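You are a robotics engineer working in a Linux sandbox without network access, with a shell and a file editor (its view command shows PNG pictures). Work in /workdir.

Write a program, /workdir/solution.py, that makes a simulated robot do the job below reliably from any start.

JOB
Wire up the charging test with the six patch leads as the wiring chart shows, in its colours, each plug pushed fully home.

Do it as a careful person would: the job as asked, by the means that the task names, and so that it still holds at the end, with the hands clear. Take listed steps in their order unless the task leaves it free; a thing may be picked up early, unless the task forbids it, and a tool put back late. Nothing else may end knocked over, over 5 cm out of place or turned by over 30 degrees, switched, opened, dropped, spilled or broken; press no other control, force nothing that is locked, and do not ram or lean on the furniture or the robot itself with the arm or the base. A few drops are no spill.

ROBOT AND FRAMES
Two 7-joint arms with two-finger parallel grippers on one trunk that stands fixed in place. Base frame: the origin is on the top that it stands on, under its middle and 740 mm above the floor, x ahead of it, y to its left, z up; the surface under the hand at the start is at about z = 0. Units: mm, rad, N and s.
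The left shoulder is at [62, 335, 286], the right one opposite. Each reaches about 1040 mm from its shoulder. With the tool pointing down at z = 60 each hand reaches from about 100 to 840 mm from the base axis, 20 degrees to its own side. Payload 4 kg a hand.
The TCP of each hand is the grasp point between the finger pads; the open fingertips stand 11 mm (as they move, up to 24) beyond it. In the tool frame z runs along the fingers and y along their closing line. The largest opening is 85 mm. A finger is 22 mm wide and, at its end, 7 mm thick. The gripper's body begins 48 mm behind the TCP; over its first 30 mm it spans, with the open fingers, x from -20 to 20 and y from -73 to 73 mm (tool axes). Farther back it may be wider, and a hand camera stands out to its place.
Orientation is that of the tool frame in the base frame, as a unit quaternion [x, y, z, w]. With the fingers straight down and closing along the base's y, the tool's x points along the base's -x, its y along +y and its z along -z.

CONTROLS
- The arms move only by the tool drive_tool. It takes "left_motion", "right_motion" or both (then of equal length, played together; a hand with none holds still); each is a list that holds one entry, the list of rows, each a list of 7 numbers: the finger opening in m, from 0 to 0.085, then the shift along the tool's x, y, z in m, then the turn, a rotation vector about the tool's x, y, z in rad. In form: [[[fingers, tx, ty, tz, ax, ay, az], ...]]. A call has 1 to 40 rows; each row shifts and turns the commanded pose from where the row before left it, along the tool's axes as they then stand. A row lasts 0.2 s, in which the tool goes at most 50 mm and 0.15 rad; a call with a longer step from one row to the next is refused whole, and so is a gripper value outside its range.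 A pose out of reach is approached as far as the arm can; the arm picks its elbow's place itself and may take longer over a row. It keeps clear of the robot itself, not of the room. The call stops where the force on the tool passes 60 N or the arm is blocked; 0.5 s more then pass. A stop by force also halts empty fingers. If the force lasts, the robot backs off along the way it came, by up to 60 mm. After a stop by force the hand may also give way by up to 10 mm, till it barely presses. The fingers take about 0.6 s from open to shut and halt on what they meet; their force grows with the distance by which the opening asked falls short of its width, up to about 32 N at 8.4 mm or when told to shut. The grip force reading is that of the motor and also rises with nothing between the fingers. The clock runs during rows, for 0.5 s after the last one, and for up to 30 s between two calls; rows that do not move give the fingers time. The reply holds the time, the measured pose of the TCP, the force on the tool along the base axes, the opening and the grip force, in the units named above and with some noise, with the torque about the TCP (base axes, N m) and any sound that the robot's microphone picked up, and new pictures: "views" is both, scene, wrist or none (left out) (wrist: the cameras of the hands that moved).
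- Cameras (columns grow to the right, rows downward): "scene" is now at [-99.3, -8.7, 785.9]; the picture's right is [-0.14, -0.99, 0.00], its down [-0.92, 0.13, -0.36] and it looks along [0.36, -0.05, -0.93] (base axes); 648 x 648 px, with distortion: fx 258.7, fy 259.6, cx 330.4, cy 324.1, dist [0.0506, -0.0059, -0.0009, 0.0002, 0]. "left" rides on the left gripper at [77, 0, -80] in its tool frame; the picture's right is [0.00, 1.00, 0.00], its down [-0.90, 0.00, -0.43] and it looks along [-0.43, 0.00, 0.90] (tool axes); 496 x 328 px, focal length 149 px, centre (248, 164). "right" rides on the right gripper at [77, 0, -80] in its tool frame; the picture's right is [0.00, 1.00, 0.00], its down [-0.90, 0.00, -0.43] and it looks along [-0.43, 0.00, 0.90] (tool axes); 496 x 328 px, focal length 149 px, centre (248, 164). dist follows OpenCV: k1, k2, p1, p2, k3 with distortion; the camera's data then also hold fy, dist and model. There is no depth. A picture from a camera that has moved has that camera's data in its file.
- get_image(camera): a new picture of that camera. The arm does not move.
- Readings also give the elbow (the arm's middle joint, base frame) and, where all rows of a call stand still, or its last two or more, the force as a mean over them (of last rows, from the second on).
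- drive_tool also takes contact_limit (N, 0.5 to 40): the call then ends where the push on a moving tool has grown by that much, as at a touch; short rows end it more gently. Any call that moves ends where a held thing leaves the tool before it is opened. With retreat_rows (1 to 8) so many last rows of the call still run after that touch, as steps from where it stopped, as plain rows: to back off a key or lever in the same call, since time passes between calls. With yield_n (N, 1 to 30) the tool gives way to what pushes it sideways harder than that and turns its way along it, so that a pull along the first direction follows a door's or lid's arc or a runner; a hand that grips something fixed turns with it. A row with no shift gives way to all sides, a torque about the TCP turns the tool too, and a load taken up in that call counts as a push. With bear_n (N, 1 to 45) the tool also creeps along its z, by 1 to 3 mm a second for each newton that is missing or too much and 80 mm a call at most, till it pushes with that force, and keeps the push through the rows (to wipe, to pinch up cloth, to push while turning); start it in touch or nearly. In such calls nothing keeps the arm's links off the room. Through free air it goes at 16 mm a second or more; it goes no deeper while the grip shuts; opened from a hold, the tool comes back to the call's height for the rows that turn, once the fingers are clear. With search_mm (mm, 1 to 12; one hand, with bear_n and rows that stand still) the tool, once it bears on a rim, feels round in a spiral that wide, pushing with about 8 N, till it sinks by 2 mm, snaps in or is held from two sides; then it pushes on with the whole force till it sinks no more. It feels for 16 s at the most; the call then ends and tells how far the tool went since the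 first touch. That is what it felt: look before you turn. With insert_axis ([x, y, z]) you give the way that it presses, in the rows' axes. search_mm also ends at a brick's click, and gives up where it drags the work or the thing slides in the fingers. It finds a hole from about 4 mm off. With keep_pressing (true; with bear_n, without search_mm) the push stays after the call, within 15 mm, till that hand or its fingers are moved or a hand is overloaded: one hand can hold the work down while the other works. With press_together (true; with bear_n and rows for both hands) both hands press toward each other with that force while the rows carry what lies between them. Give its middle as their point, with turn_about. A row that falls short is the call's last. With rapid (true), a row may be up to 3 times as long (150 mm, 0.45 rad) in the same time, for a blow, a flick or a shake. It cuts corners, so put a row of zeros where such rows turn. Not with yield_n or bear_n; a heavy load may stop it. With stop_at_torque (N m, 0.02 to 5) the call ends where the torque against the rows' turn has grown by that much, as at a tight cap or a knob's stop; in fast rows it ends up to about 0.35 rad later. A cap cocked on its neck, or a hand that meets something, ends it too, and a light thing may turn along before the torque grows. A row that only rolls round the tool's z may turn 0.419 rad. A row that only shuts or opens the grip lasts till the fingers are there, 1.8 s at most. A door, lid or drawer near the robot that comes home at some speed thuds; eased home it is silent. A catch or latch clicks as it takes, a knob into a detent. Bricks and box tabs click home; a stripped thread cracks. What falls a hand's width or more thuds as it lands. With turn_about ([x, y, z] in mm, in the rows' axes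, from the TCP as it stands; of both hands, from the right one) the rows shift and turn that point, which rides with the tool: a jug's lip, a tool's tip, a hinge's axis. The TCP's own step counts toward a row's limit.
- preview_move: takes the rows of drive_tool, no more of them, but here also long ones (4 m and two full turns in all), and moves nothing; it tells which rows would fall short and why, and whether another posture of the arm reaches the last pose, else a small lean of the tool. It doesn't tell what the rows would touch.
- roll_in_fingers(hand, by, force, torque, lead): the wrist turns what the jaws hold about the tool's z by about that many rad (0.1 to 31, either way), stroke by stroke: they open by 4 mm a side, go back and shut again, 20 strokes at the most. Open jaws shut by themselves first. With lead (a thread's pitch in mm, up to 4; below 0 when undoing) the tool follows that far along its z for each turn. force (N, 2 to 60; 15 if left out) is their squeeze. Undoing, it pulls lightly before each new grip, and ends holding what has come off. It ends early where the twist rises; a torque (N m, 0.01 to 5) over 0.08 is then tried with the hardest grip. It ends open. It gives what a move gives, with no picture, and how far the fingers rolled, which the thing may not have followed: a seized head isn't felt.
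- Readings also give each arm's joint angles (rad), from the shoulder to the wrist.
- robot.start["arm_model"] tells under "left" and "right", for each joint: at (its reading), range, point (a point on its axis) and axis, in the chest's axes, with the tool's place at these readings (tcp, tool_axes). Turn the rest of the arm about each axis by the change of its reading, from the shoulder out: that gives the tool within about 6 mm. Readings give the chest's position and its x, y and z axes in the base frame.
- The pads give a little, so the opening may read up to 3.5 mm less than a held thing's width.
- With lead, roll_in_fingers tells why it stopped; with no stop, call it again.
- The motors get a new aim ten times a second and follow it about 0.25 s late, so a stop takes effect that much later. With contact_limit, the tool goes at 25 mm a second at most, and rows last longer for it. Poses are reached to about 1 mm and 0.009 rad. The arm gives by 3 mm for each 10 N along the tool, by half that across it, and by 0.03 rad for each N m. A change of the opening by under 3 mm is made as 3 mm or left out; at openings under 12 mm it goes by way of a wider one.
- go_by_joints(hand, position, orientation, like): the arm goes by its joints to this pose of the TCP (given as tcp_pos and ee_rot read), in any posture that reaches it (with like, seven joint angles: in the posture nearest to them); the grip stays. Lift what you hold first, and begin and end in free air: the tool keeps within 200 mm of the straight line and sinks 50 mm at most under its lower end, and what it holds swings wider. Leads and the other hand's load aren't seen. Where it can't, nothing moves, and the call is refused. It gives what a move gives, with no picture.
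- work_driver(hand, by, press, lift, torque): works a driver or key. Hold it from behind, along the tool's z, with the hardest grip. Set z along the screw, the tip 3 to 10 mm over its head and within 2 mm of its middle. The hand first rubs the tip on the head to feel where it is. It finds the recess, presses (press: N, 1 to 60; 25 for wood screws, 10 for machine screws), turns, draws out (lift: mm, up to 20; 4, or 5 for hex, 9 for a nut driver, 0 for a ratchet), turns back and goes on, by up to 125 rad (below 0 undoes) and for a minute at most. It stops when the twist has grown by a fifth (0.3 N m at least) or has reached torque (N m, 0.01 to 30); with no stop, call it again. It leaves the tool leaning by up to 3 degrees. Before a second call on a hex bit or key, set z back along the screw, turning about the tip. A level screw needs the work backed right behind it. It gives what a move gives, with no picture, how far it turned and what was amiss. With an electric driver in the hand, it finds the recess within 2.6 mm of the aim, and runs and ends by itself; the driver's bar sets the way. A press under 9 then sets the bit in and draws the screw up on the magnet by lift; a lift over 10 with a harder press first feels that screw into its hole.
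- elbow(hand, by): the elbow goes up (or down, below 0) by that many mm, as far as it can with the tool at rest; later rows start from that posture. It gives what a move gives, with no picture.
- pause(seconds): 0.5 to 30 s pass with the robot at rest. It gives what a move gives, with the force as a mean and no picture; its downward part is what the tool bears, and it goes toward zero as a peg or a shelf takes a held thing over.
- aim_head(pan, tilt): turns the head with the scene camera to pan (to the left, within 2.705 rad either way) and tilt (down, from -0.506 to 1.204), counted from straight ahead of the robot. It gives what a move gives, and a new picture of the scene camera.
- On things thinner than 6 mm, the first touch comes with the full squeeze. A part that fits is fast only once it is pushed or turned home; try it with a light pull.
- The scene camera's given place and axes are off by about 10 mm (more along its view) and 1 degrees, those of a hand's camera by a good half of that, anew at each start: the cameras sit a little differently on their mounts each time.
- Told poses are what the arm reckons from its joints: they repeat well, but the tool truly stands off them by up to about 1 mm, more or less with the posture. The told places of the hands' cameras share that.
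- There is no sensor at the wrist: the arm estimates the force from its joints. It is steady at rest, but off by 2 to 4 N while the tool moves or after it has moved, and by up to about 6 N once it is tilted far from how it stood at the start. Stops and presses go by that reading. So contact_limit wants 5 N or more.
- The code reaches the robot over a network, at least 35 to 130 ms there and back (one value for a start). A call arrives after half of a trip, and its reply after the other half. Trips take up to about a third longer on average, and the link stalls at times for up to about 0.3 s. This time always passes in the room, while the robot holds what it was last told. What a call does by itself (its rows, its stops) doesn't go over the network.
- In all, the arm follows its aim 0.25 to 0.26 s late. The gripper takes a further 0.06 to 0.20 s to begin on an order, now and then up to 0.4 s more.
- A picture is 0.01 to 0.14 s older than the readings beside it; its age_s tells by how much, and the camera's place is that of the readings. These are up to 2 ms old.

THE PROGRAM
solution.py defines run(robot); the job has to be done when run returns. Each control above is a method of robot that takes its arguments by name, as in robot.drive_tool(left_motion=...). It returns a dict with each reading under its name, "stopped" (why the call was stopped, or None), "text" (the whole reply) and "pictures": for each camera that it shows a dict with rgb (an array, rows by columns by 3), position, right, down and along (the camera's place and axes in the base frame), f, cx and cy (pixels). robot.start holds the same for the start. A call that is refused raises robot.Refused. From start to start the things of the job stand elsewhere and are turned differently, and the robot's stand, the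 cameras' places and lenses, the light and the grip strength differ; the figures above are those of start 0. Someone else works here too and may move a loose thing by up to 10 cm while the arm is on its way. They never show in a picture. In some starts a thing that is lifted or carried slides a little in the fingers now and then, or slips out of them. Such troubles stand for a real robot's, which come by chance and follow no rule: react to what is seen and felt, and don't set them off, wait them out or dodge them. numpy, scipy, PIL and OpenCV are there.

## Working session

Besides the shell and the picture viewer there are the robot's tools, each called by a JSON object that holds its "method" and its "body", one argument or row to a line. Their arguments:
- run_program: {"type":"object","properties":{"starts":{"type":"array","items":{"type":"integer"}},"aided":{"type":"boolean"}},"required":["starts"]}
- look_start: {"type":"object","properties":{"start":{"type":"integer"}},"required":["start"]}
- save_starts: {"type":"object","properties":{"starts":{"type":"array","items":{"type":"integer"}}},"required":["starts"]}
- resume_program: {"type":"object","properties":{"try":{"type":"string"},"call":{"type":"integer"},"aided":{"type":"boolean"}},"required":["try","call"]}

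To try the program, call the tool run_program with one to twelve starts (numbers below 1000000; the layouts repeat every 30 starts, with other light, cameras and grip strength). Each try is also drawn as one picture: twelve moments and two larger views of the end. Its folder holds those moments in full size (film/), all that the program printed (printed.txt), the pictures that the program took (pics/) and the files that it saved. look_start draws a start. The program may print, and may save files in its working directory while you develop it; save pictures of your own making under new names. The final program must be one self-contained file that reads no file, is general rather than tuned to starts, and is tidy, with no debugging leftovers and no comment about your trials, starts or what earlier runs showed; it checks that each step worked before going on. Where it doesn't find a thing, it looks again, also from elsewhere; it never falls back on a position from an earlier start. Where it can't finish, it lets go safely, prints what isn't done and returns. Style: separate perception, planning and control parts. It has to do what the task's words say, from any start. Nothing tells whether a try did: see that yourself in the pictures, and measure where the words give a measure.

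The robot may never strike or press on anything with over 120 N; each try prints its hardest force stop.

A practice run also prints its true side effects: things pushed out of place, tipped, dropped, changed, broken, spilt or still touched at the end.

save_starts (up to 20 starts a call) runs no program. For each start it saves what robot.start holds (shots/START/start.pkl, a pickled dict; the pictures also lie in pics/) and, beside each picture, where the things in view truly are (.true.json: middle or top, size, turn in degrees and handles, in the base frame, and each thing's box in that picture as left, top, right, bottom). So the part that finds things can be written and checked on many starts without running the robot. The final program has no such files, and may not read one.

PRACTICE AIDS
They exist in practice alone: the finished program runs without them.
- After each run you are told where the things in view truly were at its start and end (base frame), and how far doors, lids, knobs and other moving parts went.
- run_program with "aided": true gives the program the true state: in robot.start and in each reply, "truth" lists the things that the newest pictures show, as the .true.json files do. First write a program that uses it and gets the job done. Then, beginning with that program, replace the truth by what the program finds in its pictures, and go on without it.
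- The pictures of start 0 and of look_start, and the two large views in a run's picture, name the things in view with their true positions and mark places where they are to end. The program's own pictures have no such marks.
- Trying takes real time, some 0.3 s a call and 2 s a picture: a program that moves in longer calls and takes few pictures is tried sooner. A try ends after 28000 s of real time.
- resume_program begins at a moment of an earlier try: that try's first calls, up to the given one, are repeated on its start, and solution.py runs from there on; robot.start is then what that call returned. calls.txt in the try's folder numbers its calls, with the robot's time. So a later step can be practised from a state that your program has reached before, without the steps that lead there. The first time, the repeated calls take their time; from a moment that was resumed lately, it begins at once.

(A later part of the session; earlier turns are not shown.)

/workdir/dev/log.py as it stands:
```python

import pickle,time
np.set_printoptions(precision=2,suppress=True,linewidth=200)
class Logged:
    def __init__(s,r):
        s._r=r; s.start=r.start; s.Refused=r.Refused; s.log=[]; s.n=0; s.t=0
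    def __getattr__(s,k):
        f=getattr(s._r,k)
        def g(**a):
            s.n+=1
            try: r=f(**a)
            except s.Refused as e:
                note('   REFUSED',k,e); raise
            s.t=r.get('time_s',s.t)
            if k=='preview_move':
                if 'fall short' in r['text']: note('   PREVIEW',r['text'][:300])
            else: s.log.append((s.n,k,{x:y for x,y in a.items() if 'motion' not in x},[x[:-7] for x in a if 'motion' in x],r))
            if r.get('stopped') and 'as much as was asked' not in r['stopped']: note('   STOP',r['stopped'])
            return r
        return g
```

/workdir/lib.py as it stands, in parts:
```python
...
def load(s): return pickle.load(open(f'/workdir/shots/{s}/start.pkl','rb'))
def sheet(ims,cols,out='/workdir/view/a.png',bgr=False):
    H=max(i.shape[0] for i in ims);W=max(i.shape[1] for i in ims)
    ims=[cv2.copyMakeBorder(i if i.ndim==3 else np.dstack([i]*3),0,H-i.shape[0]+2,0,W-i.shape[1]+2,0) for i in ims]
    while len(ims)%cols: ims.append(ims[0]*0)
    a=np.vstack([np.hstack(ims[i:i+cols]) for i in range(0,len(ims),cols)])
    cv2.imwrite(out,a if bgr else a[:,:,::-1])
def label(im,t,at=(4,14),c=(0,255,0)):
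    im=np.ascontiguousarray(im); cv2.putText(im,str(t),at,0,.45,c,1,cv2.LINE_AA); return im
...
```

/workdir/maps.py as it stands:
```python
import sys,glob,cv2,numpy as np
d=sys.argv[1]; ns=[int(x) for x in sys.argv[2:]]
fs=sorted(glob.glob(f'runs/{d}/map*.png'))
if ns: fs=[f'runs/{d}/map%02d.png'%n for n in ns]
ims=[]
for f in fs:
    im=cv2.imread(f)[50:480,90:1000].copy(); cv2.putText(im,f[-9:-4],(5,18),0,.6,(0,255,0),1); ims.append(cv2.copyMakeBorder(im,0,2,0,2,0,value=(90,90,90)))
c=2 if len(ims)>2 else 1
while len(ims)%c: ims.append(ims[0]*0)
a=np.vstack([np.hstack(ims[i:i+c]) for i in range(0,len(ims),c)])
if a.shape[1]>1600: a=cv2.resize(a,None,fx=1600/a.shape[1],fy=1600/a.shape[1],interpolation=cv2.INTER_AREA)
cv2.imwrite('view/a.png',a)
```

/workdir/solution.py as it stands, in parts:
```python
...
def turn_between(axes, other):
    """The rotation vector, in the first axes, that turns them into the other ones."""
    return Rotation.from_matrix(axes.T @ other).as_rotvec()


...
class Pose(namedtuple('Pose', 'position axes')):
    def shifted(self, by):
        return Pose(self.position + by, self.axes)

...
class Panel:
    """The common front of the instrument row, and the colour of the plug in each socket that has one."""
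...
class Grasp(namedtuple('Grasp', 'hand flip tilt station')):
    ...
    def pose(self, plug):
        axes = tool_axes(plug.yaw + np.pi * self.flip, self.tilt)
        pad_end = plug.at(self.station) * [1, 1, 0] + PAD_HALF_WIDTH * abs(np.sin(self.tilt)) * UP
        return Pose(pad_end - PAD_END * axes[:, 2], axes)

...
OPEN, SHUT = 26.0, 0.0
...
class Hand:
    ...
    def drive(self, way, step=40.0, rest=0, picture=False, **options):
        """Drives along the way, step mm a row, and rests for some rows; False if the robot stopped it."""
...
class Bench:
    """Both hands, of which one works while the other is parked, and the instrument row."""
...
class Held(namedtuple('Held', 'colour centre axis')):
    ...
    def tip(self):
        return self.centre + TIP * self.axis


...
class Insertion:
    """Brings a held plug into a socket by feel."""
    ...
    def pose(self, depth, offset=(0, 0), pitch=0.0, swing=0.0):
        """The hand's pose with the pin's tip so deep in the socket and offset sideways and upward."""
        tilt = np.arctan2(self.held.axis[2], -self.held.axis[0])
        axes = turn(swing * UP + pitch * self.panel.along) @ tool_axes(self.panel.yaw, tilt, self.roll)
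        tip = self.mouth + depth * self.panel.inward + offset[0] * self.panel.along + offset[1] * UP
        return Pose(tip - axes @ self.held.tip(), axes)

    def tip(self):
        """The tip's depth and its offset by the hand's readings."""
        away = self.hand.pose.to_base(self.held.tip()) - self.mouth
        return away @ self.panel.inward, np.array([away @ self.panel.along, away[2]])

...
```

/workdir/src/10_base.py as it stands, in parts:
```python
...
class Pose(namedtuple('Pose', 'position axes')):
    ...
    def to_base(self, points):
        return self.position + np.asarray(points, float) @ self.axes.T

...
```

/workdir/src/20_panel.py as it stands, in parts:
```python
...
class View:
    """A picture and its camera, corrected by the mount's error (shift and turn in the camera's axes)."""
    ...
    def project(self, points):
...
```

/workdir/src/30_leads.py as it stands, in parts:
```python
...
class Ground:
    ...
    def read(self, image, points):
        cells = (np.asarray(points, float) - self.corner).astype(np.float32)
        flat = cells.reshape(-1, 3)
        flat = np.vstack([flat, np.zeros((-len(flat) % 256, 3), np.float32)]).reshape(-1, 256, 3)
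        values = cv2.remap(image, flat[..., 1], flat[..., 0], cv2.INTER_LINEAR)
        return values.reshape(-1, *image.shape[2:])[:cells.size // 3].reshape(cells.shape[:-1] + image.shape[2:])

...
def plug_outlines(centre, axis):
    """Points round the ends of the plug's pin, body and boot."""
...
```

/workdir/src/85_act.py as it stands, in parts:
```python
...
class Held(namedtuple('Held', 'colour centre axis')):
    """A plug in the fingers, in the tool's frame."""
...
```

View /workdir/view/a.png

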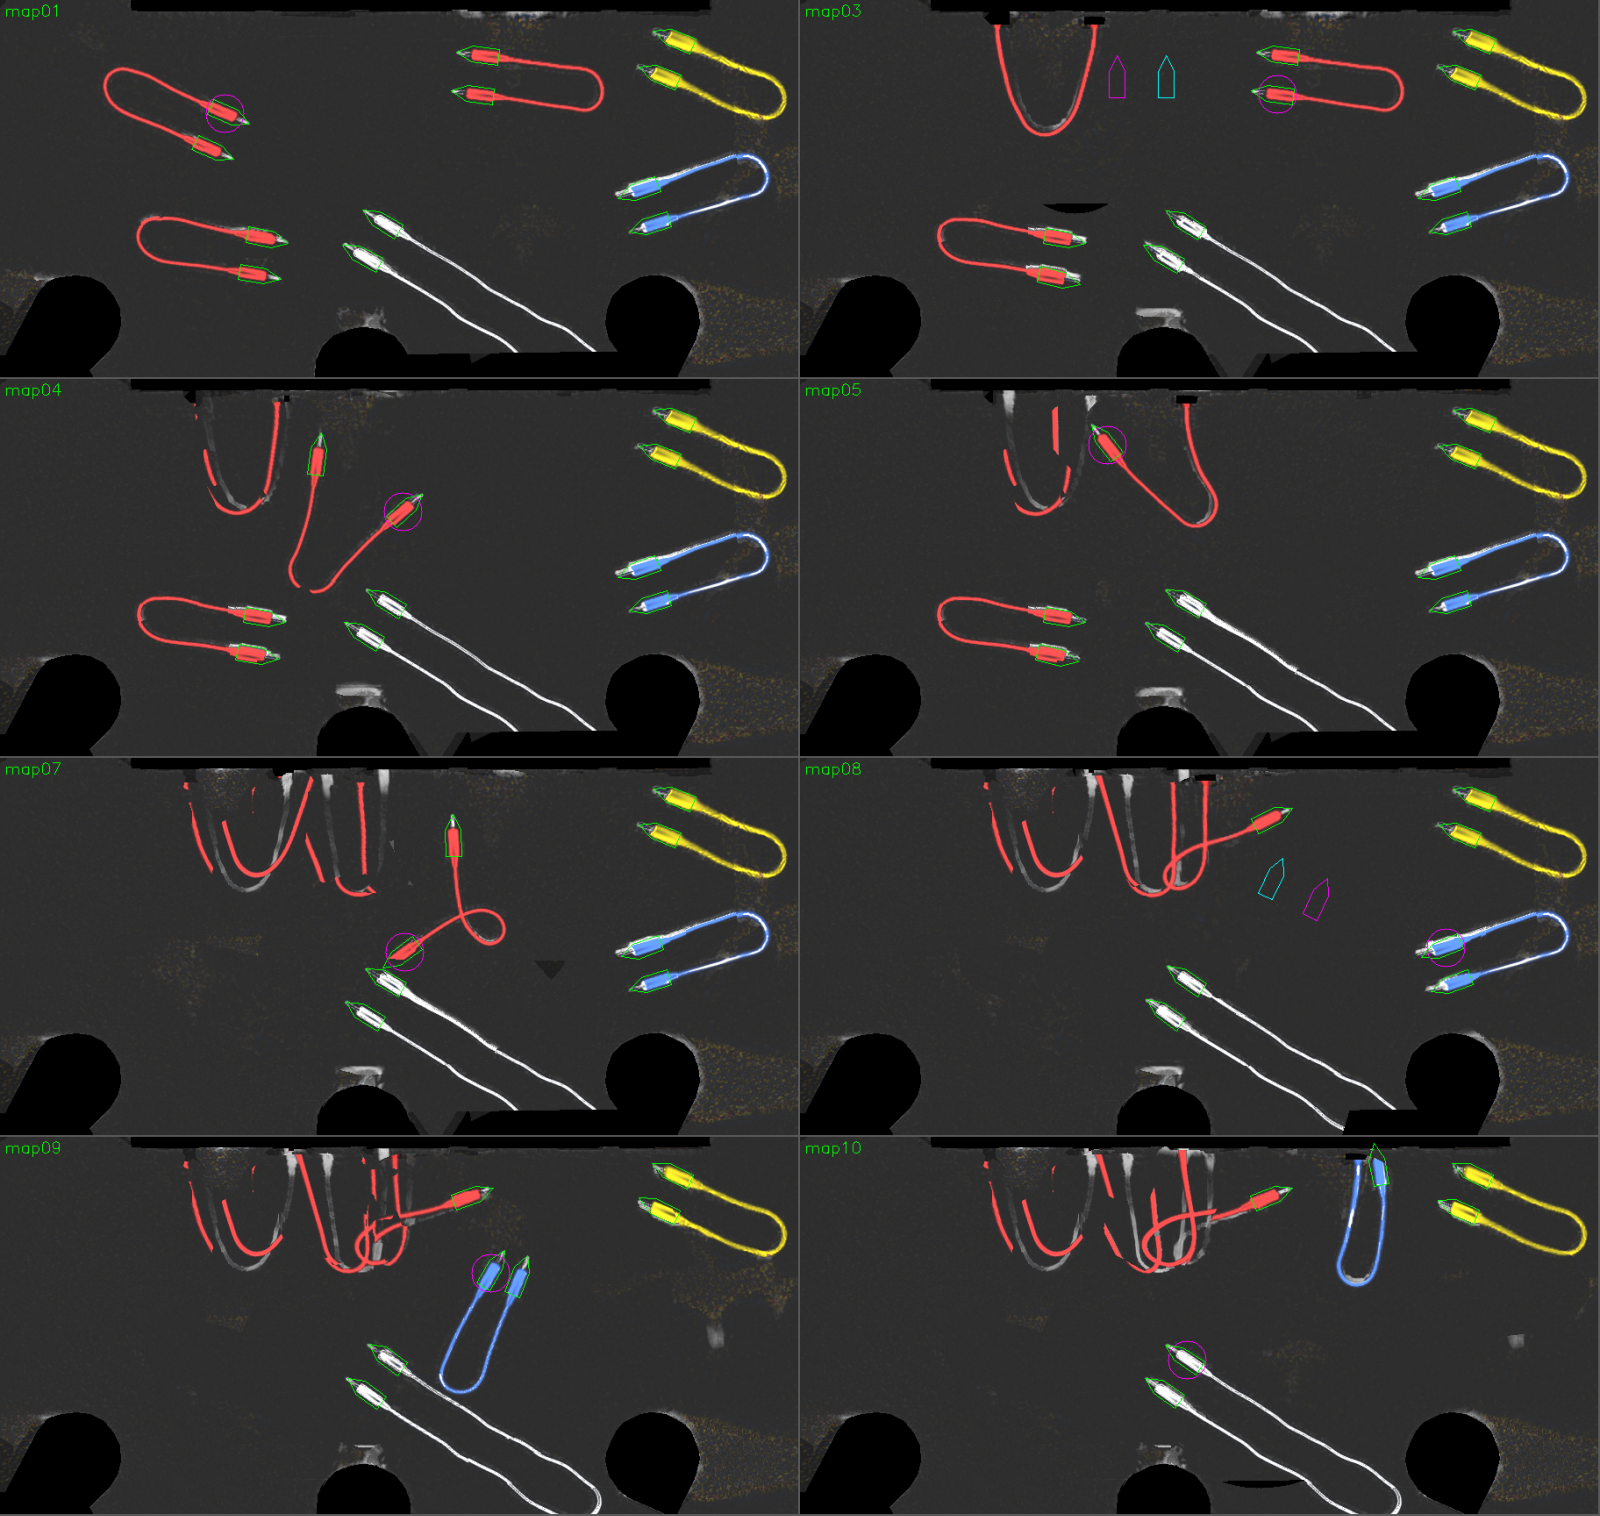

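```bash
cd /workdir && cat > show.py <<'E'
import sys,pickle,numpy as np
from scipy.spatial.transform import Rotation as R
np.set_printoptions(precision=1,suppress=True,linewidth=200)
L=pickle.load(open(f'runs/{sys.argv[1]}/log.pkl','rb'))
rs=[tuple(map(int,x.split('-'))) for x in sys.argv[2:]]
for n,k,a,h,r in L['log']:
    if any(lo<=n<=hi for lo,hi in rs):
        h=h[0] if h else a.get('hand')
        if not h: print(n,k,a); continue
        A=R.from_quat(r[h+'_ee_rot']).as_matrix()
        side=A[:,1]; yaw=np.arctan2(-side[0],side[1]); ah=np.array([np.cos(yaw),np.sin(yaw),0])
        print(n,h[0],{x:y for x,y in a.items() if x!='views'},np.array(r[h+'_tcp_pos']),np.degrees([yaw,np.arctan2(ah@A[:,2],-ah@A[:,0]),np.arcsin(side[2])]),'F',np.array(r[h+'_ft_force']),'T',np.round(r[h+'_wrist_torque'],2).tolist(),r[h+'_gripper_width'],[w for w in('snap','pop','thud','click') if w in r['text']],(r['stopped'] or '')[:25])
E
python3 show.py 015_start0 63-78 149-155 179-182 272-283 303-313; python3 show.py 015_start17 518-526 574-582
```

```text
63 r {} [377.1 171.2  70.5] [ 0.1 22.3 -0.1] F [ 0.4  1.7 -0.8] T [-0.36, 0.0, -0.02] 12.0 [] 
64 r {} [379.3 170.9  70.7] [ 0.2 22.1 -0.2] F [-1.3  2.2  0. ] T [-0.34, 0.17, 0.17] 12.0 [] 
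65 r {} [379.3 170.9  70.6] [ 0.2 22.3 -0.2] F [ 0.3  2.4 -0.5] T [-0.33, 0.17, 0.17] 12.0 [] 
66 r {'contact_limit': 12} [387.2 170.9  70.6] [ 0.2 21.6 -0. ] F [-0.3  3.3 -0.9] T [-0.35, 0.12, 0.05] 12.0 [] stopped in row 10 (right 
67 r {} [387.1 171.2  70.3] [-0.2 22.1 -0.2] F [ 0.4  3.6 -1.5] T [-0.35, 0.09, -0.02] 12.0 [] 
68 r {'contact_limit': 24} [389.2 170.9  70.3] [ 0.1 22.  -0. ] F [ 1.   2.1 -2.3] T [-0.1, 0.0, 0.09] 12.0 [] stopped in row 11 (right 
69 r {} [389.1 170.9  70.3] [ 0.1 22.3 -0. ] F [ 1.5  1.8 -3.4] T [-0.15, 0.13, 0.07] 12.0 [] 
70 r {'contact_limit': 40} [399.3 171.6  71.1] [-0.  20.  -0.7] F [-34.5 -11.4   8. ] T [-0.48, 0.6, -0.07] 12.0 ['snap'] 
71 r {} [399.3 171.5  71.4] [-0.1 20.  -0.8] F [-0.9  1.2 -0.1] T [-0.06, 0.06, 0.15] 18.9 [] 
72 r {} [399.  172.1 107.4] [ 0.1 21.1 -0.1] F [-9.1  0.1 -7.9] T [0.14, 0.58, 0.15] 18.5 [] 
73 r {} [399.1 172.2 107.5] [ 0.2 20.9 -0.3] F [-21.1  -1.5 -13.6] T [0.17, 0.88, 0.05] 18.9 [] 
74 r {} [399.2 172.2 107.6] [ 0.1 20.6 -0.1] F [-24.    1.8 -17.1] T [0.04, 1.0, 0.23] 18.9 [] 
75 r {} [399.8 171.3 108.6] [-0.1 20.  -0.1] F [-25.1  -0.4 -15.2] T [0.03, 0.94, 0.36] 25.2 [] 
76 r {'contact_limit': 25} [399.6 171.2 119.7] [-0.  20.1 -0.2] F [-23.7  -0.8 -16.3] T [0.26, 1.0, 0.23] 25.6 [] 
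78 r {} [395.1 170.7 174.8] [-0.2  3.9  0.6] F [ 1.4  1.1 -1.5] T [0.03, 0.25, 0.17] 25.6 [] 
149 r {} [380.4 -23.3  70.7] [ 0.4 21.7  0. ] F [-2.8  1.5 -0.3] T [-0.19, 0.22, 0.3] 12.0 [] 
150 r {} [380.4 -23.3  70.7] [ 0.2 21.7  0.1] F [-1.4  1.4 -0.8] T [-0.17, 0.2, 0.28] 12.0 [] 
151 r {'contact_limit': 12} [388.7 -23.1  70.1] [ 0.1 21.7 -0.2] F [-1.   1.2 -1.2] T [-0.1, 0.12, 0.18] 12.0 [] stopped in row 10 (right 
152 r {} [388.5 -23.3  70.4] [ 0.2 22.1  0.2] F [ 0.   0.8 -2.6] T [-0.06, 0.2, 0.25] 12.0 [] 
153 r {'contact_limit': 24} [395.9 -23.4  69.1] [ 0.4 21.5  0.2] F [-0.4  0.7 -2.8] T [-0.08, 0.43, 0.21] 12.0 ['snap'] stopped in row 13 (right 
154 r {} [395.8 -23.2  71.3] [-0.1 22.1  0.2] F [ 0.5  0.3 -1.4] T [0.12, 0.26, -0.02] 18.9 [] 
155 r {} [378.1 -23.8 113.4] [-0.1 22.1  0.2] F [ 1.9  1.5 -0.7] T [-0.04, 0.1, 0.15] 18.9 [] 
179 r {} [380.2  40.9  72.2] [ 0.1 21.7  0.1] F [-2.9  0.4 -1.1] T [-0.06, 0.02, -0.14] 12.0 [] 
180 r {} [380.3  40.9  72.2] [ 0.  21.8  0.1] F [-1.7  0.7 -1.6] T [-0.04, 0.0, -0.13] 12.0 [] 
181 r {'contact_limit': 12} [392.6  40.8  70.3] [ 0.4 21.4 -0.3] F [-0.5  1.5 -2.9] T [-0.01, 0.16, 0.0] 12.0 ['snap'] stopped in row 12 (right 
182 r {} [392.7  41.3  71.9] [-0.2 21.9 -0.4] F [ 0.   1.3 -1.1] T [-0.13, 0.1, 0.05] 19.6 [] 
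272 l {} [ 379.6 -213.3   70.4] [ 0.  22.1  0.2] F [-3.4  0.6  2.5] T [0.1, -0.09, 0.13] 12.0 [] 
273 l {} [ 379.6 -213.2   70.3] [-0.1 22.3  0.1] F [-1.2 -0.4  1.6] T [0.06, -0.09, 0.08] 12.0 [] 
274 l {'contact_limit': 12} [ 387.4 -213.3   70.4] [-0.1 21.6  0.5] F [-0.9  0.6  0.2] T [-0.03, 0.06, -0.16] 12.0 [] stopped in row 10 (left h
275 l {} [ 387.1 -213.2   70.5] [ 0.4 22.4 -0.4] F [ 0.3  0.  -0.8] T [0.05, 0.08, -0.23] 12.0 [] 
276 l {'contact_limit': 24} [ 388.8 -213.4   70. ] [ 0.2 21.7 -0. ] F [-2.4  2.5 -1.4] T [-0.14, -0.01, -0.1] 12.0 [] stopped in row 11 (left h
277 l {} [ 388.5 -213.2   70.1] [ 0.1 22.4 -0.5] F [-1.7  1.7 -1. ] T [-0.07, -0.18, -0.33] 12.0 [] 
278 l {'contact_limit': 40} [ 399.8 -213.5   68.1] [ 0.2 20.3  0.3] F [-35.   12.5   4.3] T [0.14, 0.19, 0.13] 12.0 ['snap'] 
279 l {} [ 400.  -217.5   68.3] [-0.2 20.1 -0.2] F [-32.8   4.9   2.6] T [0.07, 0.53, 0.11] 19.6 [] 
280 l {} [ 399.5 -214.2  108. ] [-0.  21.2 -0.7] F [-12.2  -0.1  -6.6] T [0.03, 0.17, -0.14] 18.5 [] 
281 l {} [ 399.6 -214.7  107.9] [-0.2 21.2  0.3] F [-23.    2.  -11.7] T [-0.27, 0.35, -0.2] 18.9 [] 
282 l {} [ 399.9 -215.3  109.4] [ 0.2 19.6  0.1] F [-2.1  1.7  0.2] T [-0.11, -0.24, -0.25] 18.5 [] stopped in row 1 (left ha
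283 l {} [ 400.  -215.1  108.2] [ 0.1 19.9  0.1] F [-0.5  1.1 -0.3] T [-0.03, -0.09, -0.28] 25.6 [] 
303 l {} [ 379.9 -177.1   70.7] [ 0.1 22.3  0.3] F [-2.5  0.8  0.2] T [0.06, -0.15, -0.13] 12.0 [] 
304 l {} [ 379.9 -177.    70.8] [-0.1 22.3  0.2] F [-1.7 -0.2 -1.3] T [0.04, 0.0, -0.17] 12.0 [] 
305 l {'contact_limit': 12} [ 388.2 -177.3   71.1] [-0.1 21.9  0.5] F [-2.1 -0.1  0.2] T [0.05, -0.04, -0.15] 12.0 [] stopped in row 11 (left h
306 l {} [ 388.  -177.4   70.8] [ 0.2 22.3 -0. ] F [-2.  -0.3  0.3] T [0.02, -0.14, -0.16] 12.0 [] 
307 l {'contact_limit': 24} [ 389.6 -176.7   70.1] [ 0.1 21.5 -0.2] F [-2.6  0.3 -0.9] T [0.06, -0.21, -0.2] 12.0 [] stopped in row 11 (left h
308 l {} [ 389.2 -177.1   71.1] [ 0.4 22.6  0. ] F [-2.5  0.  -2.5] T [-0.11, -0.2, -0.2] 12.0 [] 
309 l {'contact_limit': 40} [ 399.6 -177.4   68.7] [ 0.  20.3  0.9] F [-35.7  11.7   3.7] T [0.15, 0.33, 0.01] 12.0 ['snap'] 
310 l {} [ 399.8 -181.8   68.8] [-0.1 20.3  0.5] F [-34.    4.   -0.7] T [0.18, 0.37, 0.02] 19.6 [] 
311 l {} [ 399.6 -177.7  108.9] [ 0.  21.7  0.2] F [-10.9   1.1  -6.5] T [-0.03, 0.44, -0.14] 18.9 [] 
312 l {} [ 399.9 -177.7  109.2] [-0.1 20.9  0.2] F [-23.1   0.8  -7.6] T [0.27, 0.61, 0.08] 18.9 [] 
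313 l {} [ 400.  -177.8  109.3] [ 0.  20.5  0.2] F [-27.9   2.2  -8.7] T [0.32, 0.7, -0.24] 18.9 [] 
518 r {} [377.6 314.9  70.4] [ 0.1 21.9 -0.2] F [-0.8  0.5 -1.4] T [-0.07, -0.11, -0.15] 12.0 [] 
519 r {} [380.7 315.2  70.9] [ 0.1 21.9 -0.2] F [-1.2  0.4 -1.9] T [-0.04, -0.28, -0.02] 12.0 [] 
520 r {} [380.7 315.2  70.8] [ 0.1 21.9 -0.2] F [-0.9  0.8 -1.9] T [-0.03, -0.28, 0.01] 12.0 [] 
521 r {'contact_limit': 12} [391.5 315.3  70.6] [ 0.2 21.8 -0.6] F [-1.3  0.6 -1.5] T [-0.14, -0.12, 0.07] 12.0 [] stopped in row 12 (right 
522 r {} [391.3 315.2  70.4] [-0.3 22.1  0.4] F [-1.   1.1 -0.9] T [-0.11, -0.22, -0.01] 12.0 [] 
523 r {'contact_limit': 24} [393.6 315.4  70.4] [-0.1 21.7  0. ] F [-1.7 -0.2 -0.6] T [0.11, 0.1, -0.06] 12.0 [] stopped in row 12 (right 
524 r {} [393.3 315.2  70.4] [-0.1 22.6  0.5] F [-1.1  0.8 -2.6] T [0.01, 0.11, -0.1] 12.0 [] 
525 r {'contact_limit': 40} [395.9 315.7  70.9] [-0.  19.5 -0.1] F [-30.  -14.2   7.4] T [-0.33, 0.39, -0.35] 12.0 [] 
526 r {} [393.1 314.7  71.2] [-0.3 23.7  0.9] F [13.1  6.4 -6.8] T [0.09, -0.27, 0.06] 12.0 [] 
574 r {} [378.1 315.4  70.7] [ 0.1 21.8 -0. ] F [-0.9  1.2 -0.7] T [-0.16, -0.07, -0.05] 12.0 [] 
575 r {} [379.7 315.7  70.7] [ 0.1 21.7 -0. ] F [-3.3  0.   0.2] T [-0.14, -0.08, -0.08] 12.0 [] 
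576 r {} [379.7 315.9  70.7] [-0.1 21.8 -0.1] F [-2.3 -1.1  0.1] T [-0.17, -0.14, -0.13] 12.0 [] 
577 r {'contact_limit': 12} [388.3 315.7  70.4] [-0.1 21.6  0.1] F [-2.4 -0.5 -0.3] T [0.09, -0.32, 0.0] 12.0 [] stopped in row 11 (right 
578 r {} [388.1 315.8  70.1] [-0.2 22.  -0.1] F [-2.1 -1.9  0.2] T [0.01, -0.19, -0.19] 12.0 [] 
579 r {'contact_limit': 24} [389.6 315.7  70.5] [-0.  21.6 -0.2] F [-1.6 -1.1 -0.4] T [0.09, -0.05, -0.07] 12.0 [] stopped in row 13 (right 
580 r {} [389.2 315.6  70.4] [-0.2 22.5  0. ] F [-1.6 -2.4 -1.6] T [0.19, -0.08, -0.18] 11.6 [] 
581 r {'contact_limit': 40} [392.8 316.2  70.3] [-0.3 19.  -0.9] F [-31.4 -18.5   9.4] T [-0.32, 0.31, -0.56] 12.0 [] 
582 r {} [391.3 315.4  70.3] [-0.3 23.1  0.2] F [ 6.7  1.2 -5.5] T [0.16, -0.18, -0.02] 11.6 [] 
```

```bash
cd /workdir && cat > t.py <<'E'
from lib import *
ims=[]
for d in ('015_start0','015_start17'):
    L=pickle.load(open(f'runs/{d}/log.pkl','rb'))
    log={n:(k,a,h,r) for n,k,a,h,r in L['log']}
    notes=open(f'runs/{d}/notes.txt').read().split('\n')
    picks=[x for x in L['data']]
    for i,(_,n,hand,held) in enumerate(picks):
        nxt=picks[i+1][1] if i+1<len(picks) else 10**6
        pushes=[l.split() for l in notes if ' push ' in l and n<int(l[1:].split()[0])<nxt]
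        if not pushes: continue
        pics=[m for m in range(n,n+7) if m in log and hand in log[m][3].get('pictures',{})]
        row=[]
        for m in (pics[0],pics[-1]):
            v=View(log[m][3]['pictures'][hand],L['mounts'][hand]); r=log[m][3]
            P=Pose(np.array(r[hand+'_tcp_pos']),Rotation.from_quat(r[hand+'_ee_rot']).as_matrix())
            H=Held(*held); c=v.project(P.to_base(H.centre)).round().astype(int)
            k=5; im=cv2.resize(v.rgb[c[1]-22:c[1]+42,c[0]-15:c[0]+15],None,fx=k,fy=k,interpolation=cv2.INTER_CUBIC)
            im=(255*(im/255.)**0.7).astype('u1')
            for o in plug_outlines(P.to_base(H.centre),P.axes@H.axis):
                q=(v.project(o)-[c[0]-15,c[1]-22]+.5)*k-.5
                for p in cv2.convexHull(q.astype(np.float32))[::2,0]: cv2.circle(im,(int(p[0]),int(p[1])),0,(0,255,0))
            row.append(im)
        ims.append(label(np.hstack(row),'%s %d F%s %s'%(d[-2:],n,pushes[-1][3],'ok' if 'True' in pushes[-1] else 'FAIL')))
sheet(ims,5)
E
python3 t.py
```

```text
(no output)
```

View /workdir/view/a.png

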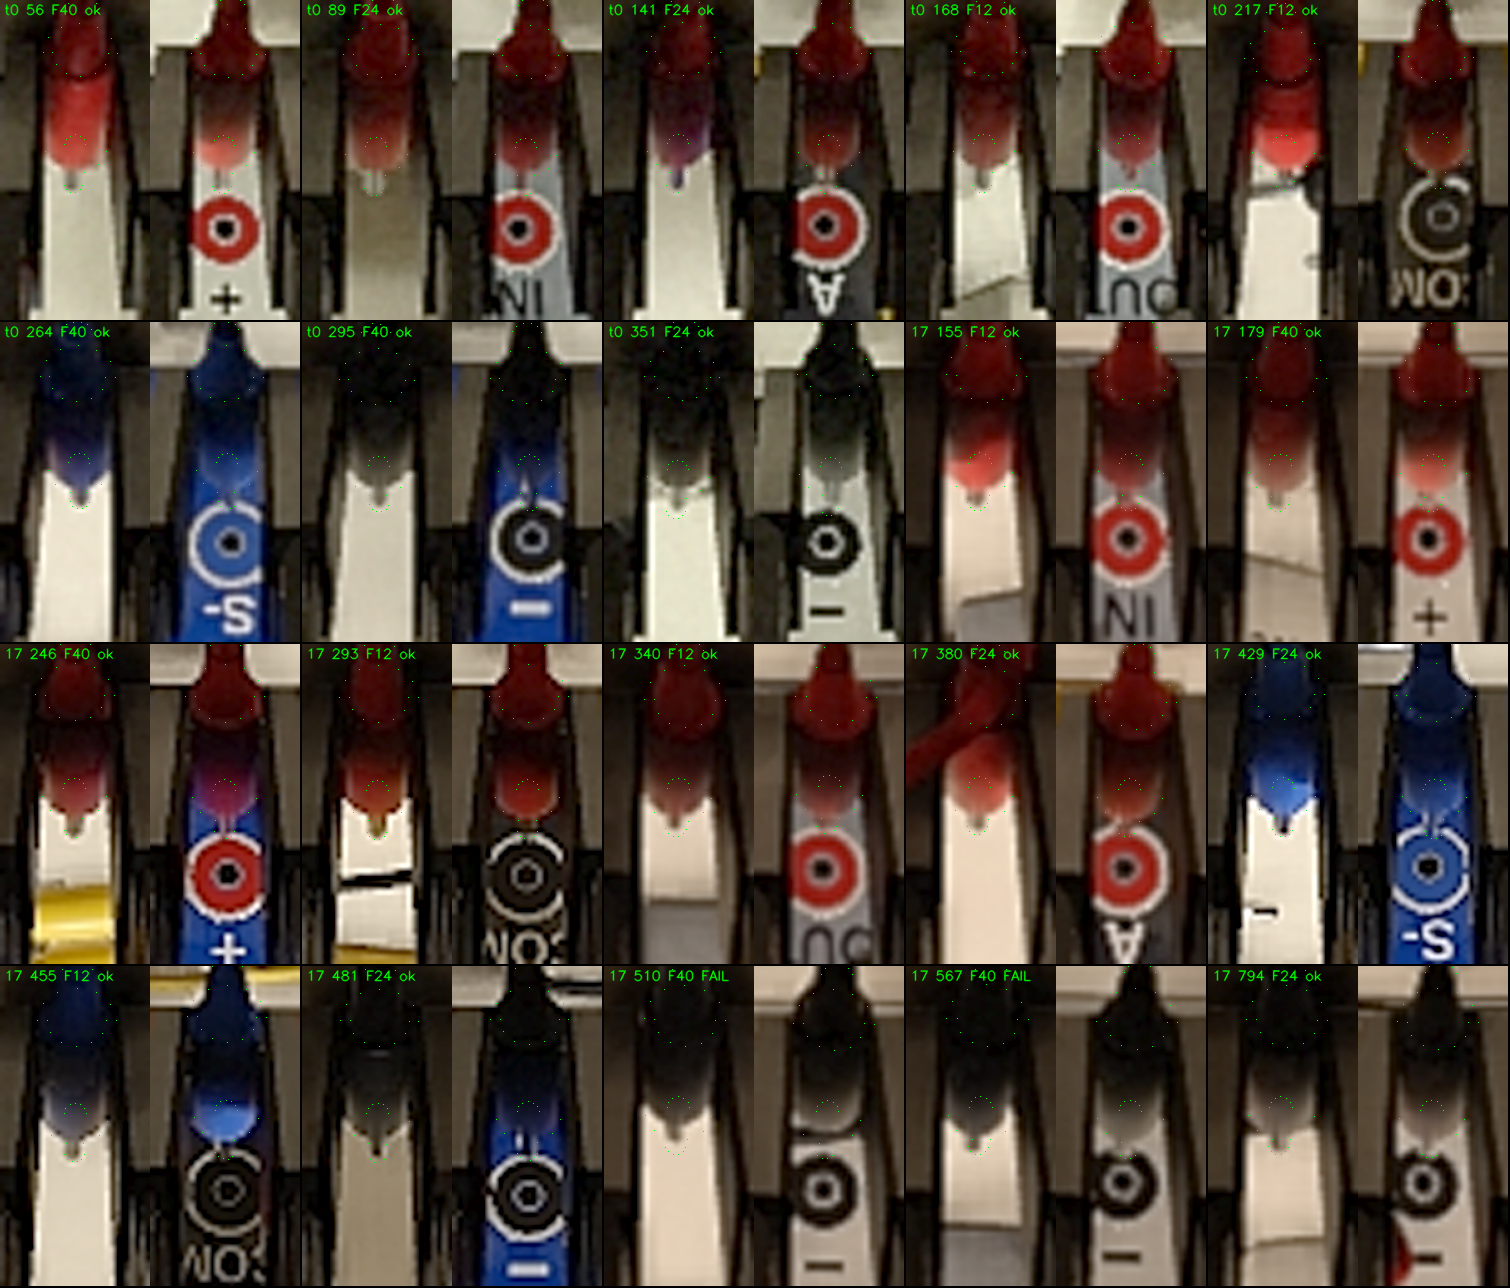

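```bash
cd /workdir && cat > exp.sh <<'E'
cd /workdir; cat src/[0-9]*.py dev/log.py dev/expbase.py dev/$1.py > solution.py; python3 -m py_compile solution.py
E
cat > dev/expbase.py <<'E'
def note(*a): print(*[round(float(x),2) if isinstance(x,(float,np.floating)) else x for x in a])
def revive(robot,d,call):
    L=pickle.load(open(f'/workdir/runs/{d}/log.pkl','rb'))
    b=Bench(robot); b.panel=Panel(*L['panel'])
    for n,h in b.hands.items():
        h.mount=L['mounts'][n]; h.parked=h.pose.position[2]>600
        if h.width<14: h.opening=SHUT
    p=[x for x in L['data'] if x[1]<=call]
    return b,(b.hands[p[-1][2]] if p else None),(Held(*p[-1][3]) if p else None)
def state(ins,tag):
    h=ins.hand
    note(tag,'tip',*ins.tip(),'aim-pose',h.aim.position-h.pose.position,'rot',np.degrees(h.pose.axes@turn_between(h.pose.axes,h.aim.axes)),'F',h.force,np.array(h.reply[h.name+'_wrist_torque']),[w for w in('snap','pop') if w in h.reply['text']],(h.reply['stopped'] or '')[:30])
E
cat > dev/e1.py <<'E'
def run(robot):
    b,h,held=revive(robot,'015_start0',65)
    ins=Insertion(h,b.panel,'charger +',held)
    h.drive([ins.pose(10,ins.tip()[1])],step=1.5,rest=3); state(ins,'in')
    h.drive([],rest=3); state(ins,'rest'); zero=h.force.copy()
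    for F in (4,8,8,12,12,16,16,20,20,24,24,28,28):
        err=-F*b.panel.inward-(h.force-zero)
        h.drive([h.aim.shifted(-err*[0.45,0.25,0.25])],step=1.5,rest=3); state(ins,F)
        if 'snap' in h.reply['text']: break
    h.drive([],rest=3); state(ins,'end')
E
bash exp.sh e1
```

```text
(no output)
```

{"method": "resume_program", "body": {
  "try": "015_start0",
  "call": 65
}}

```text
start 0: the program ran to its end; ended at 169 s after 10 calls; force stops 0; side effects: rig red2 lead b is still touched; picture: runs/016_start0/film.png
truly, at the start (base frame, mm): red patch lead middle [150.0, 208.0, 3.0]; red banana plug middle [113.0, 125.0, 6.0], turned 8.0 degrees; red banana plug middle [157.0, 117.0, 6.0], turned 156.0 degrees; red patch lead middle [314.0, 248.0, 3.0]; red banana plug middle [258.0, 177.0, 6.0], turned -7.0 degrees; red banana plug middle [298.0, 159.0, 6.0], turned 141.0 degrees; red patch lead middle [329.0, -221.0, 3.0]; red banana plug middle [319.0, -130.0, 6.0], turned 33.0 degrees; red banana plug middle [362.0, -136.0, 6.0], turned 142.0 degrees; black patch lead middle [64.0, -157.0, 2.0]; black banana plug middle [133.0, -4.0, 6.0], turned -25.0 degrees; black banana plug middle [170.0, -27.0, 6.0], turned -26.0 degrees; yellow patch lead middle [326.0, -430.0, 3.0]; yellow banana plug middle [339.0, -340.0, 6.0], turned 134.0 degrees; yellow banana plug middle [380.0, -357.0, 6.0], turned 12.0 degrees; blue patch lead middle [217.0, -407.0, 3.0]
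truly, at the end (base frame, mm): red patch lead middle [150.0, 208.0, 3.0]; red banana plug middle [113.0, 125.0, 6.0], turned 8.0 degrees; red banana plug middle [157.0, 117.0, 6.0], turned 156.0 degrees; red patch lead middle [291.0, 176.0, 19.0]; red banana plug middle [250.0, 73.0, 6.0], turned 176.0 degrees; red banana plug middle [405.0, 171.0, 50.0], turned -138.0 degrees; red patch lead middle [329.0, -221.0, 3.0]; red banana plug middle [319.0, -130.0, 6.0], turned 33.0 degrees; red banana plug middle [362.0, -136.0, 6.0], turned 142.0 degrees; black patch lead middle [64.0, -157.0, 2.0]; black banana plug middle [133.0, -4.0, 6.0], turned -25.0 degrees; black banana plug middle [170.0, -27.0, 6.0], turned -26.0 degrees; yellow patch lead middle [326.0, -430.0, 3.0]; yellow banana plug middle [339.0, -340.0, 6.0], turned 134.0 degrees; yellow banana plug middle [380.0, -357.0, 6.0], turned 12.0 degrees; blue patch lead middle [217.0, -407.0, 3.0]
in tip 6.79 [-0.04  0.07] aim-pose [ 3.06 -0.05 -0.1 ] rot [ 0.09 -0.44  0.21] F [-5.6  0.9 -0.1] [-0.51  0.11 -0.04] [] 
rest tip 6.79 [-0.04  0.07] aim-pose [ 3.06 -0.05 -0.1 ] rot [ 0.09 -0.44  0.21] F [-5.5  0.9 -0.2] [-0.49  0.14 -0.03] [] 
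4 tip 8.83 [-0.21  0.06] aim-pose [ 2.86 -0.15 -0.  ] rot [ 0.11 -0.32  0.1 ] F [-5.1  0.5  0.1] [-0.34  0.06  0.06] [] 
8 tip 11.89 [ 0.06 -0.13] aim-pose [3.54 0.15 0.17] rot [ 0.02 -0.44 -0.03] F [-5.7  1.3  0.2] [-0.34  0.24  0.13] [] 
8 tip 12.64 [-0.15 -0.03] aim-pose [ 6.25 -0.15  0.07] rot [ 0.23 -0.57  0.12] F [-9.4 -0.8  1.2] [-0.37  0.29  0.  ] [] 
12 tip 13.41 [-0.03 -0.09] aim-pose [ 8.99 -0.37  0.22] rot [ 0.25 -0.91  0.01] F [-13.6  -1.    0.3] [-0.39  0.35 -0.11] [] 
12 tip 13.77 [ 0.07 -0.17] aim-pose [10.35 -0.74  0.35] rot [ 0.25 -1.02  0.01] F [-15.   -1.4   0.5] [-0.3   0.39 -0.09] [] 
16 tip 14.28 [ 0.06 -0.66] aim-pose [12.67 -1.11  0.82] rot [ 0.18 -1.27 -0.24] F [-18.3  -0.9   0.5] [-0.35  0.45  0.  ] [] 
16 tip 17.83 [-0.09 -0.56] aim-pose [10.61 -1.65  1.  ] rot [ 0.07 -1.13 -0.26] F [-15.7   0.1   1. ] [-0.36  0.32  0.13] ['snap'] 
end tip 17.83 [-0.09 -0.56] aim-pose [10.61 -1.65  1.  ] rot [ 0.07 -1.13 -0.26] F [-15.6   0.3   0.9] [-0.4   0.34  0.13] []
```

```bash
cd /workdir && cat > dev/e1.py <<'E'
def run(robot):
    b,h,held=revive(robot,'015_start0',65)
    ins=Insertion(h,b.panel,'charger +',held)
    off=ins.tip()[1]
    def pull():
        h.aim=h.pose
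        h.drive([h.aim.shifted(-25*b.panel.inward)],step=2,contact_limit=30); state(ins,'pull')
        h.drive([ins.pose(5,off)],step=3,rest=2); state(ins,'back')
    h.drive([ins.pose(40,off)],step=1.5,contact_limit=24,yield_n=2); state(ins,'yield'); print(h.reply['text'][:500])
    pull()
    h.drive([],rest=10,bear_n=24,insert_axis=(b.panel.inward@h.aim.axes).tolist()); state(ins,'bear'); print(h.reply['text'][:500])
E
bash exp.sh e1
```

```text
(no output)
```

{"method": "resume_program", "body": {
  "try": "015_start0",
  "call": 65
}}

```text
start 0: the program ran to its end; ended at 166 s after 4 calls; force stops 0; side effects: rig red2 lead b is still touched; picture: runs/017_start0/film.png
truly, at the start (base frame, mm): red patch lead middle [150.0, 208.0, 3.0]; red banana plug middle [113.0, 125.0, 6.0], turned 8.0 degrees; red banana plug middle [157.0, 117.0, 6.0], turned 156.0 degrees; red patch lead middle [314.0, 248.0, 3.0]; red banana plug middle [258.0, 177.0, 6.0], turned -7.0 degrees; red banana plug middle [298.0, 159.0, 6.0], turned 141.0 degrees; red patch lead middle [329.0, -221.0, 3.0]; red banana plug middle [319.0, -130.0, 6.0], turned 33.0 degrees; red banana plug middle [362.0, -136.0, 6.0], turned 142.0 degrees; black patch lead middle [64.0, -157.0, 2.0]; black banana plug middle [133.0, -4.0, 6.0], turned -25.0 degrees; black banana plug middle [170.0, -27.0, 6.0], turned -26.0 degrees; yellow patch lead middle [326.0, -430.0, 3.0]; yellow banana plug middle [339.0, -340.0, 6.0], turned 134.0 degrees; yellow banana plug middle [380.0, -357.0, 6.0], turned 12.0 degrees; blue patch lead middle [217.0, -407.0, 3.0]
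truly, at the end (base frame, mm): red patch lead middle [150.0, 208.0, 3.0]; red banana plug middle [113.0, 125.0, 6.0], turned 8.0 degrees; red banana plug middle [157.0, 117.0, 6.0], turned 156.0 degrees; red patch lead middle [287.0, 175.0, 18.0]; red banana plug middle [252.0, 70.0, 6.0], turned 179.0 degrees; red banana plug middle [401.0, 171.0, 49.0], turned -143.0 degrees; red patch lead middle [329.0, -221.0, 3.0]; red banana plug middle [319.0, -130.0, 6.0], turned 33.0 degrees; red banana plug middle [362.0, -136.0, 6.0], turned 142.0 degrees; black patch lead middle [64.0, -157.0, 2.0]; black banana plug middle [133.0, -4.0, 6.0], turned -25.0 degrees; black banana plug middle [170.0, -27.0, 6.0], turned -26.0 degrees; yellow banana plug middle [339.0, -340.0, 6.0], turned 134.0 degrees; blue patch lead middle [217.0, -407.0, 3.0]; blue banana plug middle [170.0, -329.0, 6.0], turned 58.0 degrees; blue banana plug middle [212.0, -316.0, 6.0], turned 167.0 degrees
yield tip 19.58 [ 0.49 -0.92] aim-pose [0. 0. 0.] rot [0. 0. 0.] F [0.2 1.2 0. ] [-0.13  0.    0.08] ['snap'] stopped in row 18 (right hand)
time_s: 158.9
left_tcp_pos: [480.4, 329.8, 715.0]
left_ee_rot: [-0.653, 0.654, -0.27, 0.27]
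left_ft_force: [-1.5, -0.2, 0.4]
left_wrist_torque: [0.26, -0.31, -0.35]
left_gripper_width: 26.0
left_gripper_force: 0.0
left_joint angles: [-1.866, 0.033, -1.885, 0.771, 0.035, 1.595, 1.585]
left_elbow: [45.1, 332.9, 706.9]
right_tcp_pos: [394.5, 171.5, 71.4]
right_ee_rot: [0.01, 0.986, -0.003, 0.169]
right_ft_force: [0.2, 1.2, 0.0]
right_wrist_torque: [-0.13, 0.0, 0.08]
right_gripper_width: 12.0
right_
pull tip -6.02 [ 0.75 -0.02] aim-pose [ 0.6   0.27 -0.9 ] rot [0. 0. 0.] F [ 1.9  1.6 -1.9] [-0.31  0.14 -0.04] ['pop'] 
back tip 4.85 [0.29 0.51] aim-pose [ 0.16  0.44 -0.2 ] rot [-0.25  0.01  0.15] F [-0.1  1.6 -2.7] [-0.27 -0.07  0.03] [] 
bear tip 14.55 [-0.62 -0.62] aim-pose [-10.14  -0.36  -0.3 ] rot [ 0.56 -1.61 -0.4 ] F [-23.9  -6.7   6.2] [-0.27  0.64  0.07] [] 
time_s: 165.9
left_tcp_pos: [480.3, 329.7, 715.1]
left_ee_rot: [-0.652, 0.654, -0.27, 0.271]
left_ft_force: [-1.4, -0.2, 0.3]
left_mean force: [-1.44, -0.15, 0.29]
left_wrist_torque: [0.25, -0.31, -0.36]
left_gripper_width: 26.0
left_gripper_force: 0.1
left_joint angles: [-1.866, 0.033, -1.883, 0.771, 0.035, 1.595, 1.585]
left_elbow: [45.1, 332.9, 706.9]
right_tcp_pos: [389.1, 171.5, 71.0]
right_ee_rot: [-0.005, 0.984, -0.004, 0.177]
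right_ft_force: [-23.9, -6.7, 6.2]
right_mean force: [-16.87,
```

```bash
cd /workdir && python3 maps.py 015_start17 1 2 3 11 18 20 23 27 && cat > pics.py <<'E'
from lib import *
d=sys.argv[1]; L=pickle.load(open(f'runs/{d}/log.pkl','rb'))
P=[(n,h,p['rgb']) for n,k,a,hh,r in L['log'] for h,p in r.get('pictures',{}).items()]
ims=[]
for x in sys.argv[2:]:
    lo,hi=(map(int,x.split('-')) if '-' in x else (int(x),int(x)))
    ims+=[label((255*(im/255.)**0.8).astype('u1'),f'{n} {h}') for n,h,im in P if lo<=n<=hi]
sheet(ims,3,'/workdir/view/b.png')
E
python3 pics.py 015_start17 72-83 358-364 690-700
```

```text
(no output)
```

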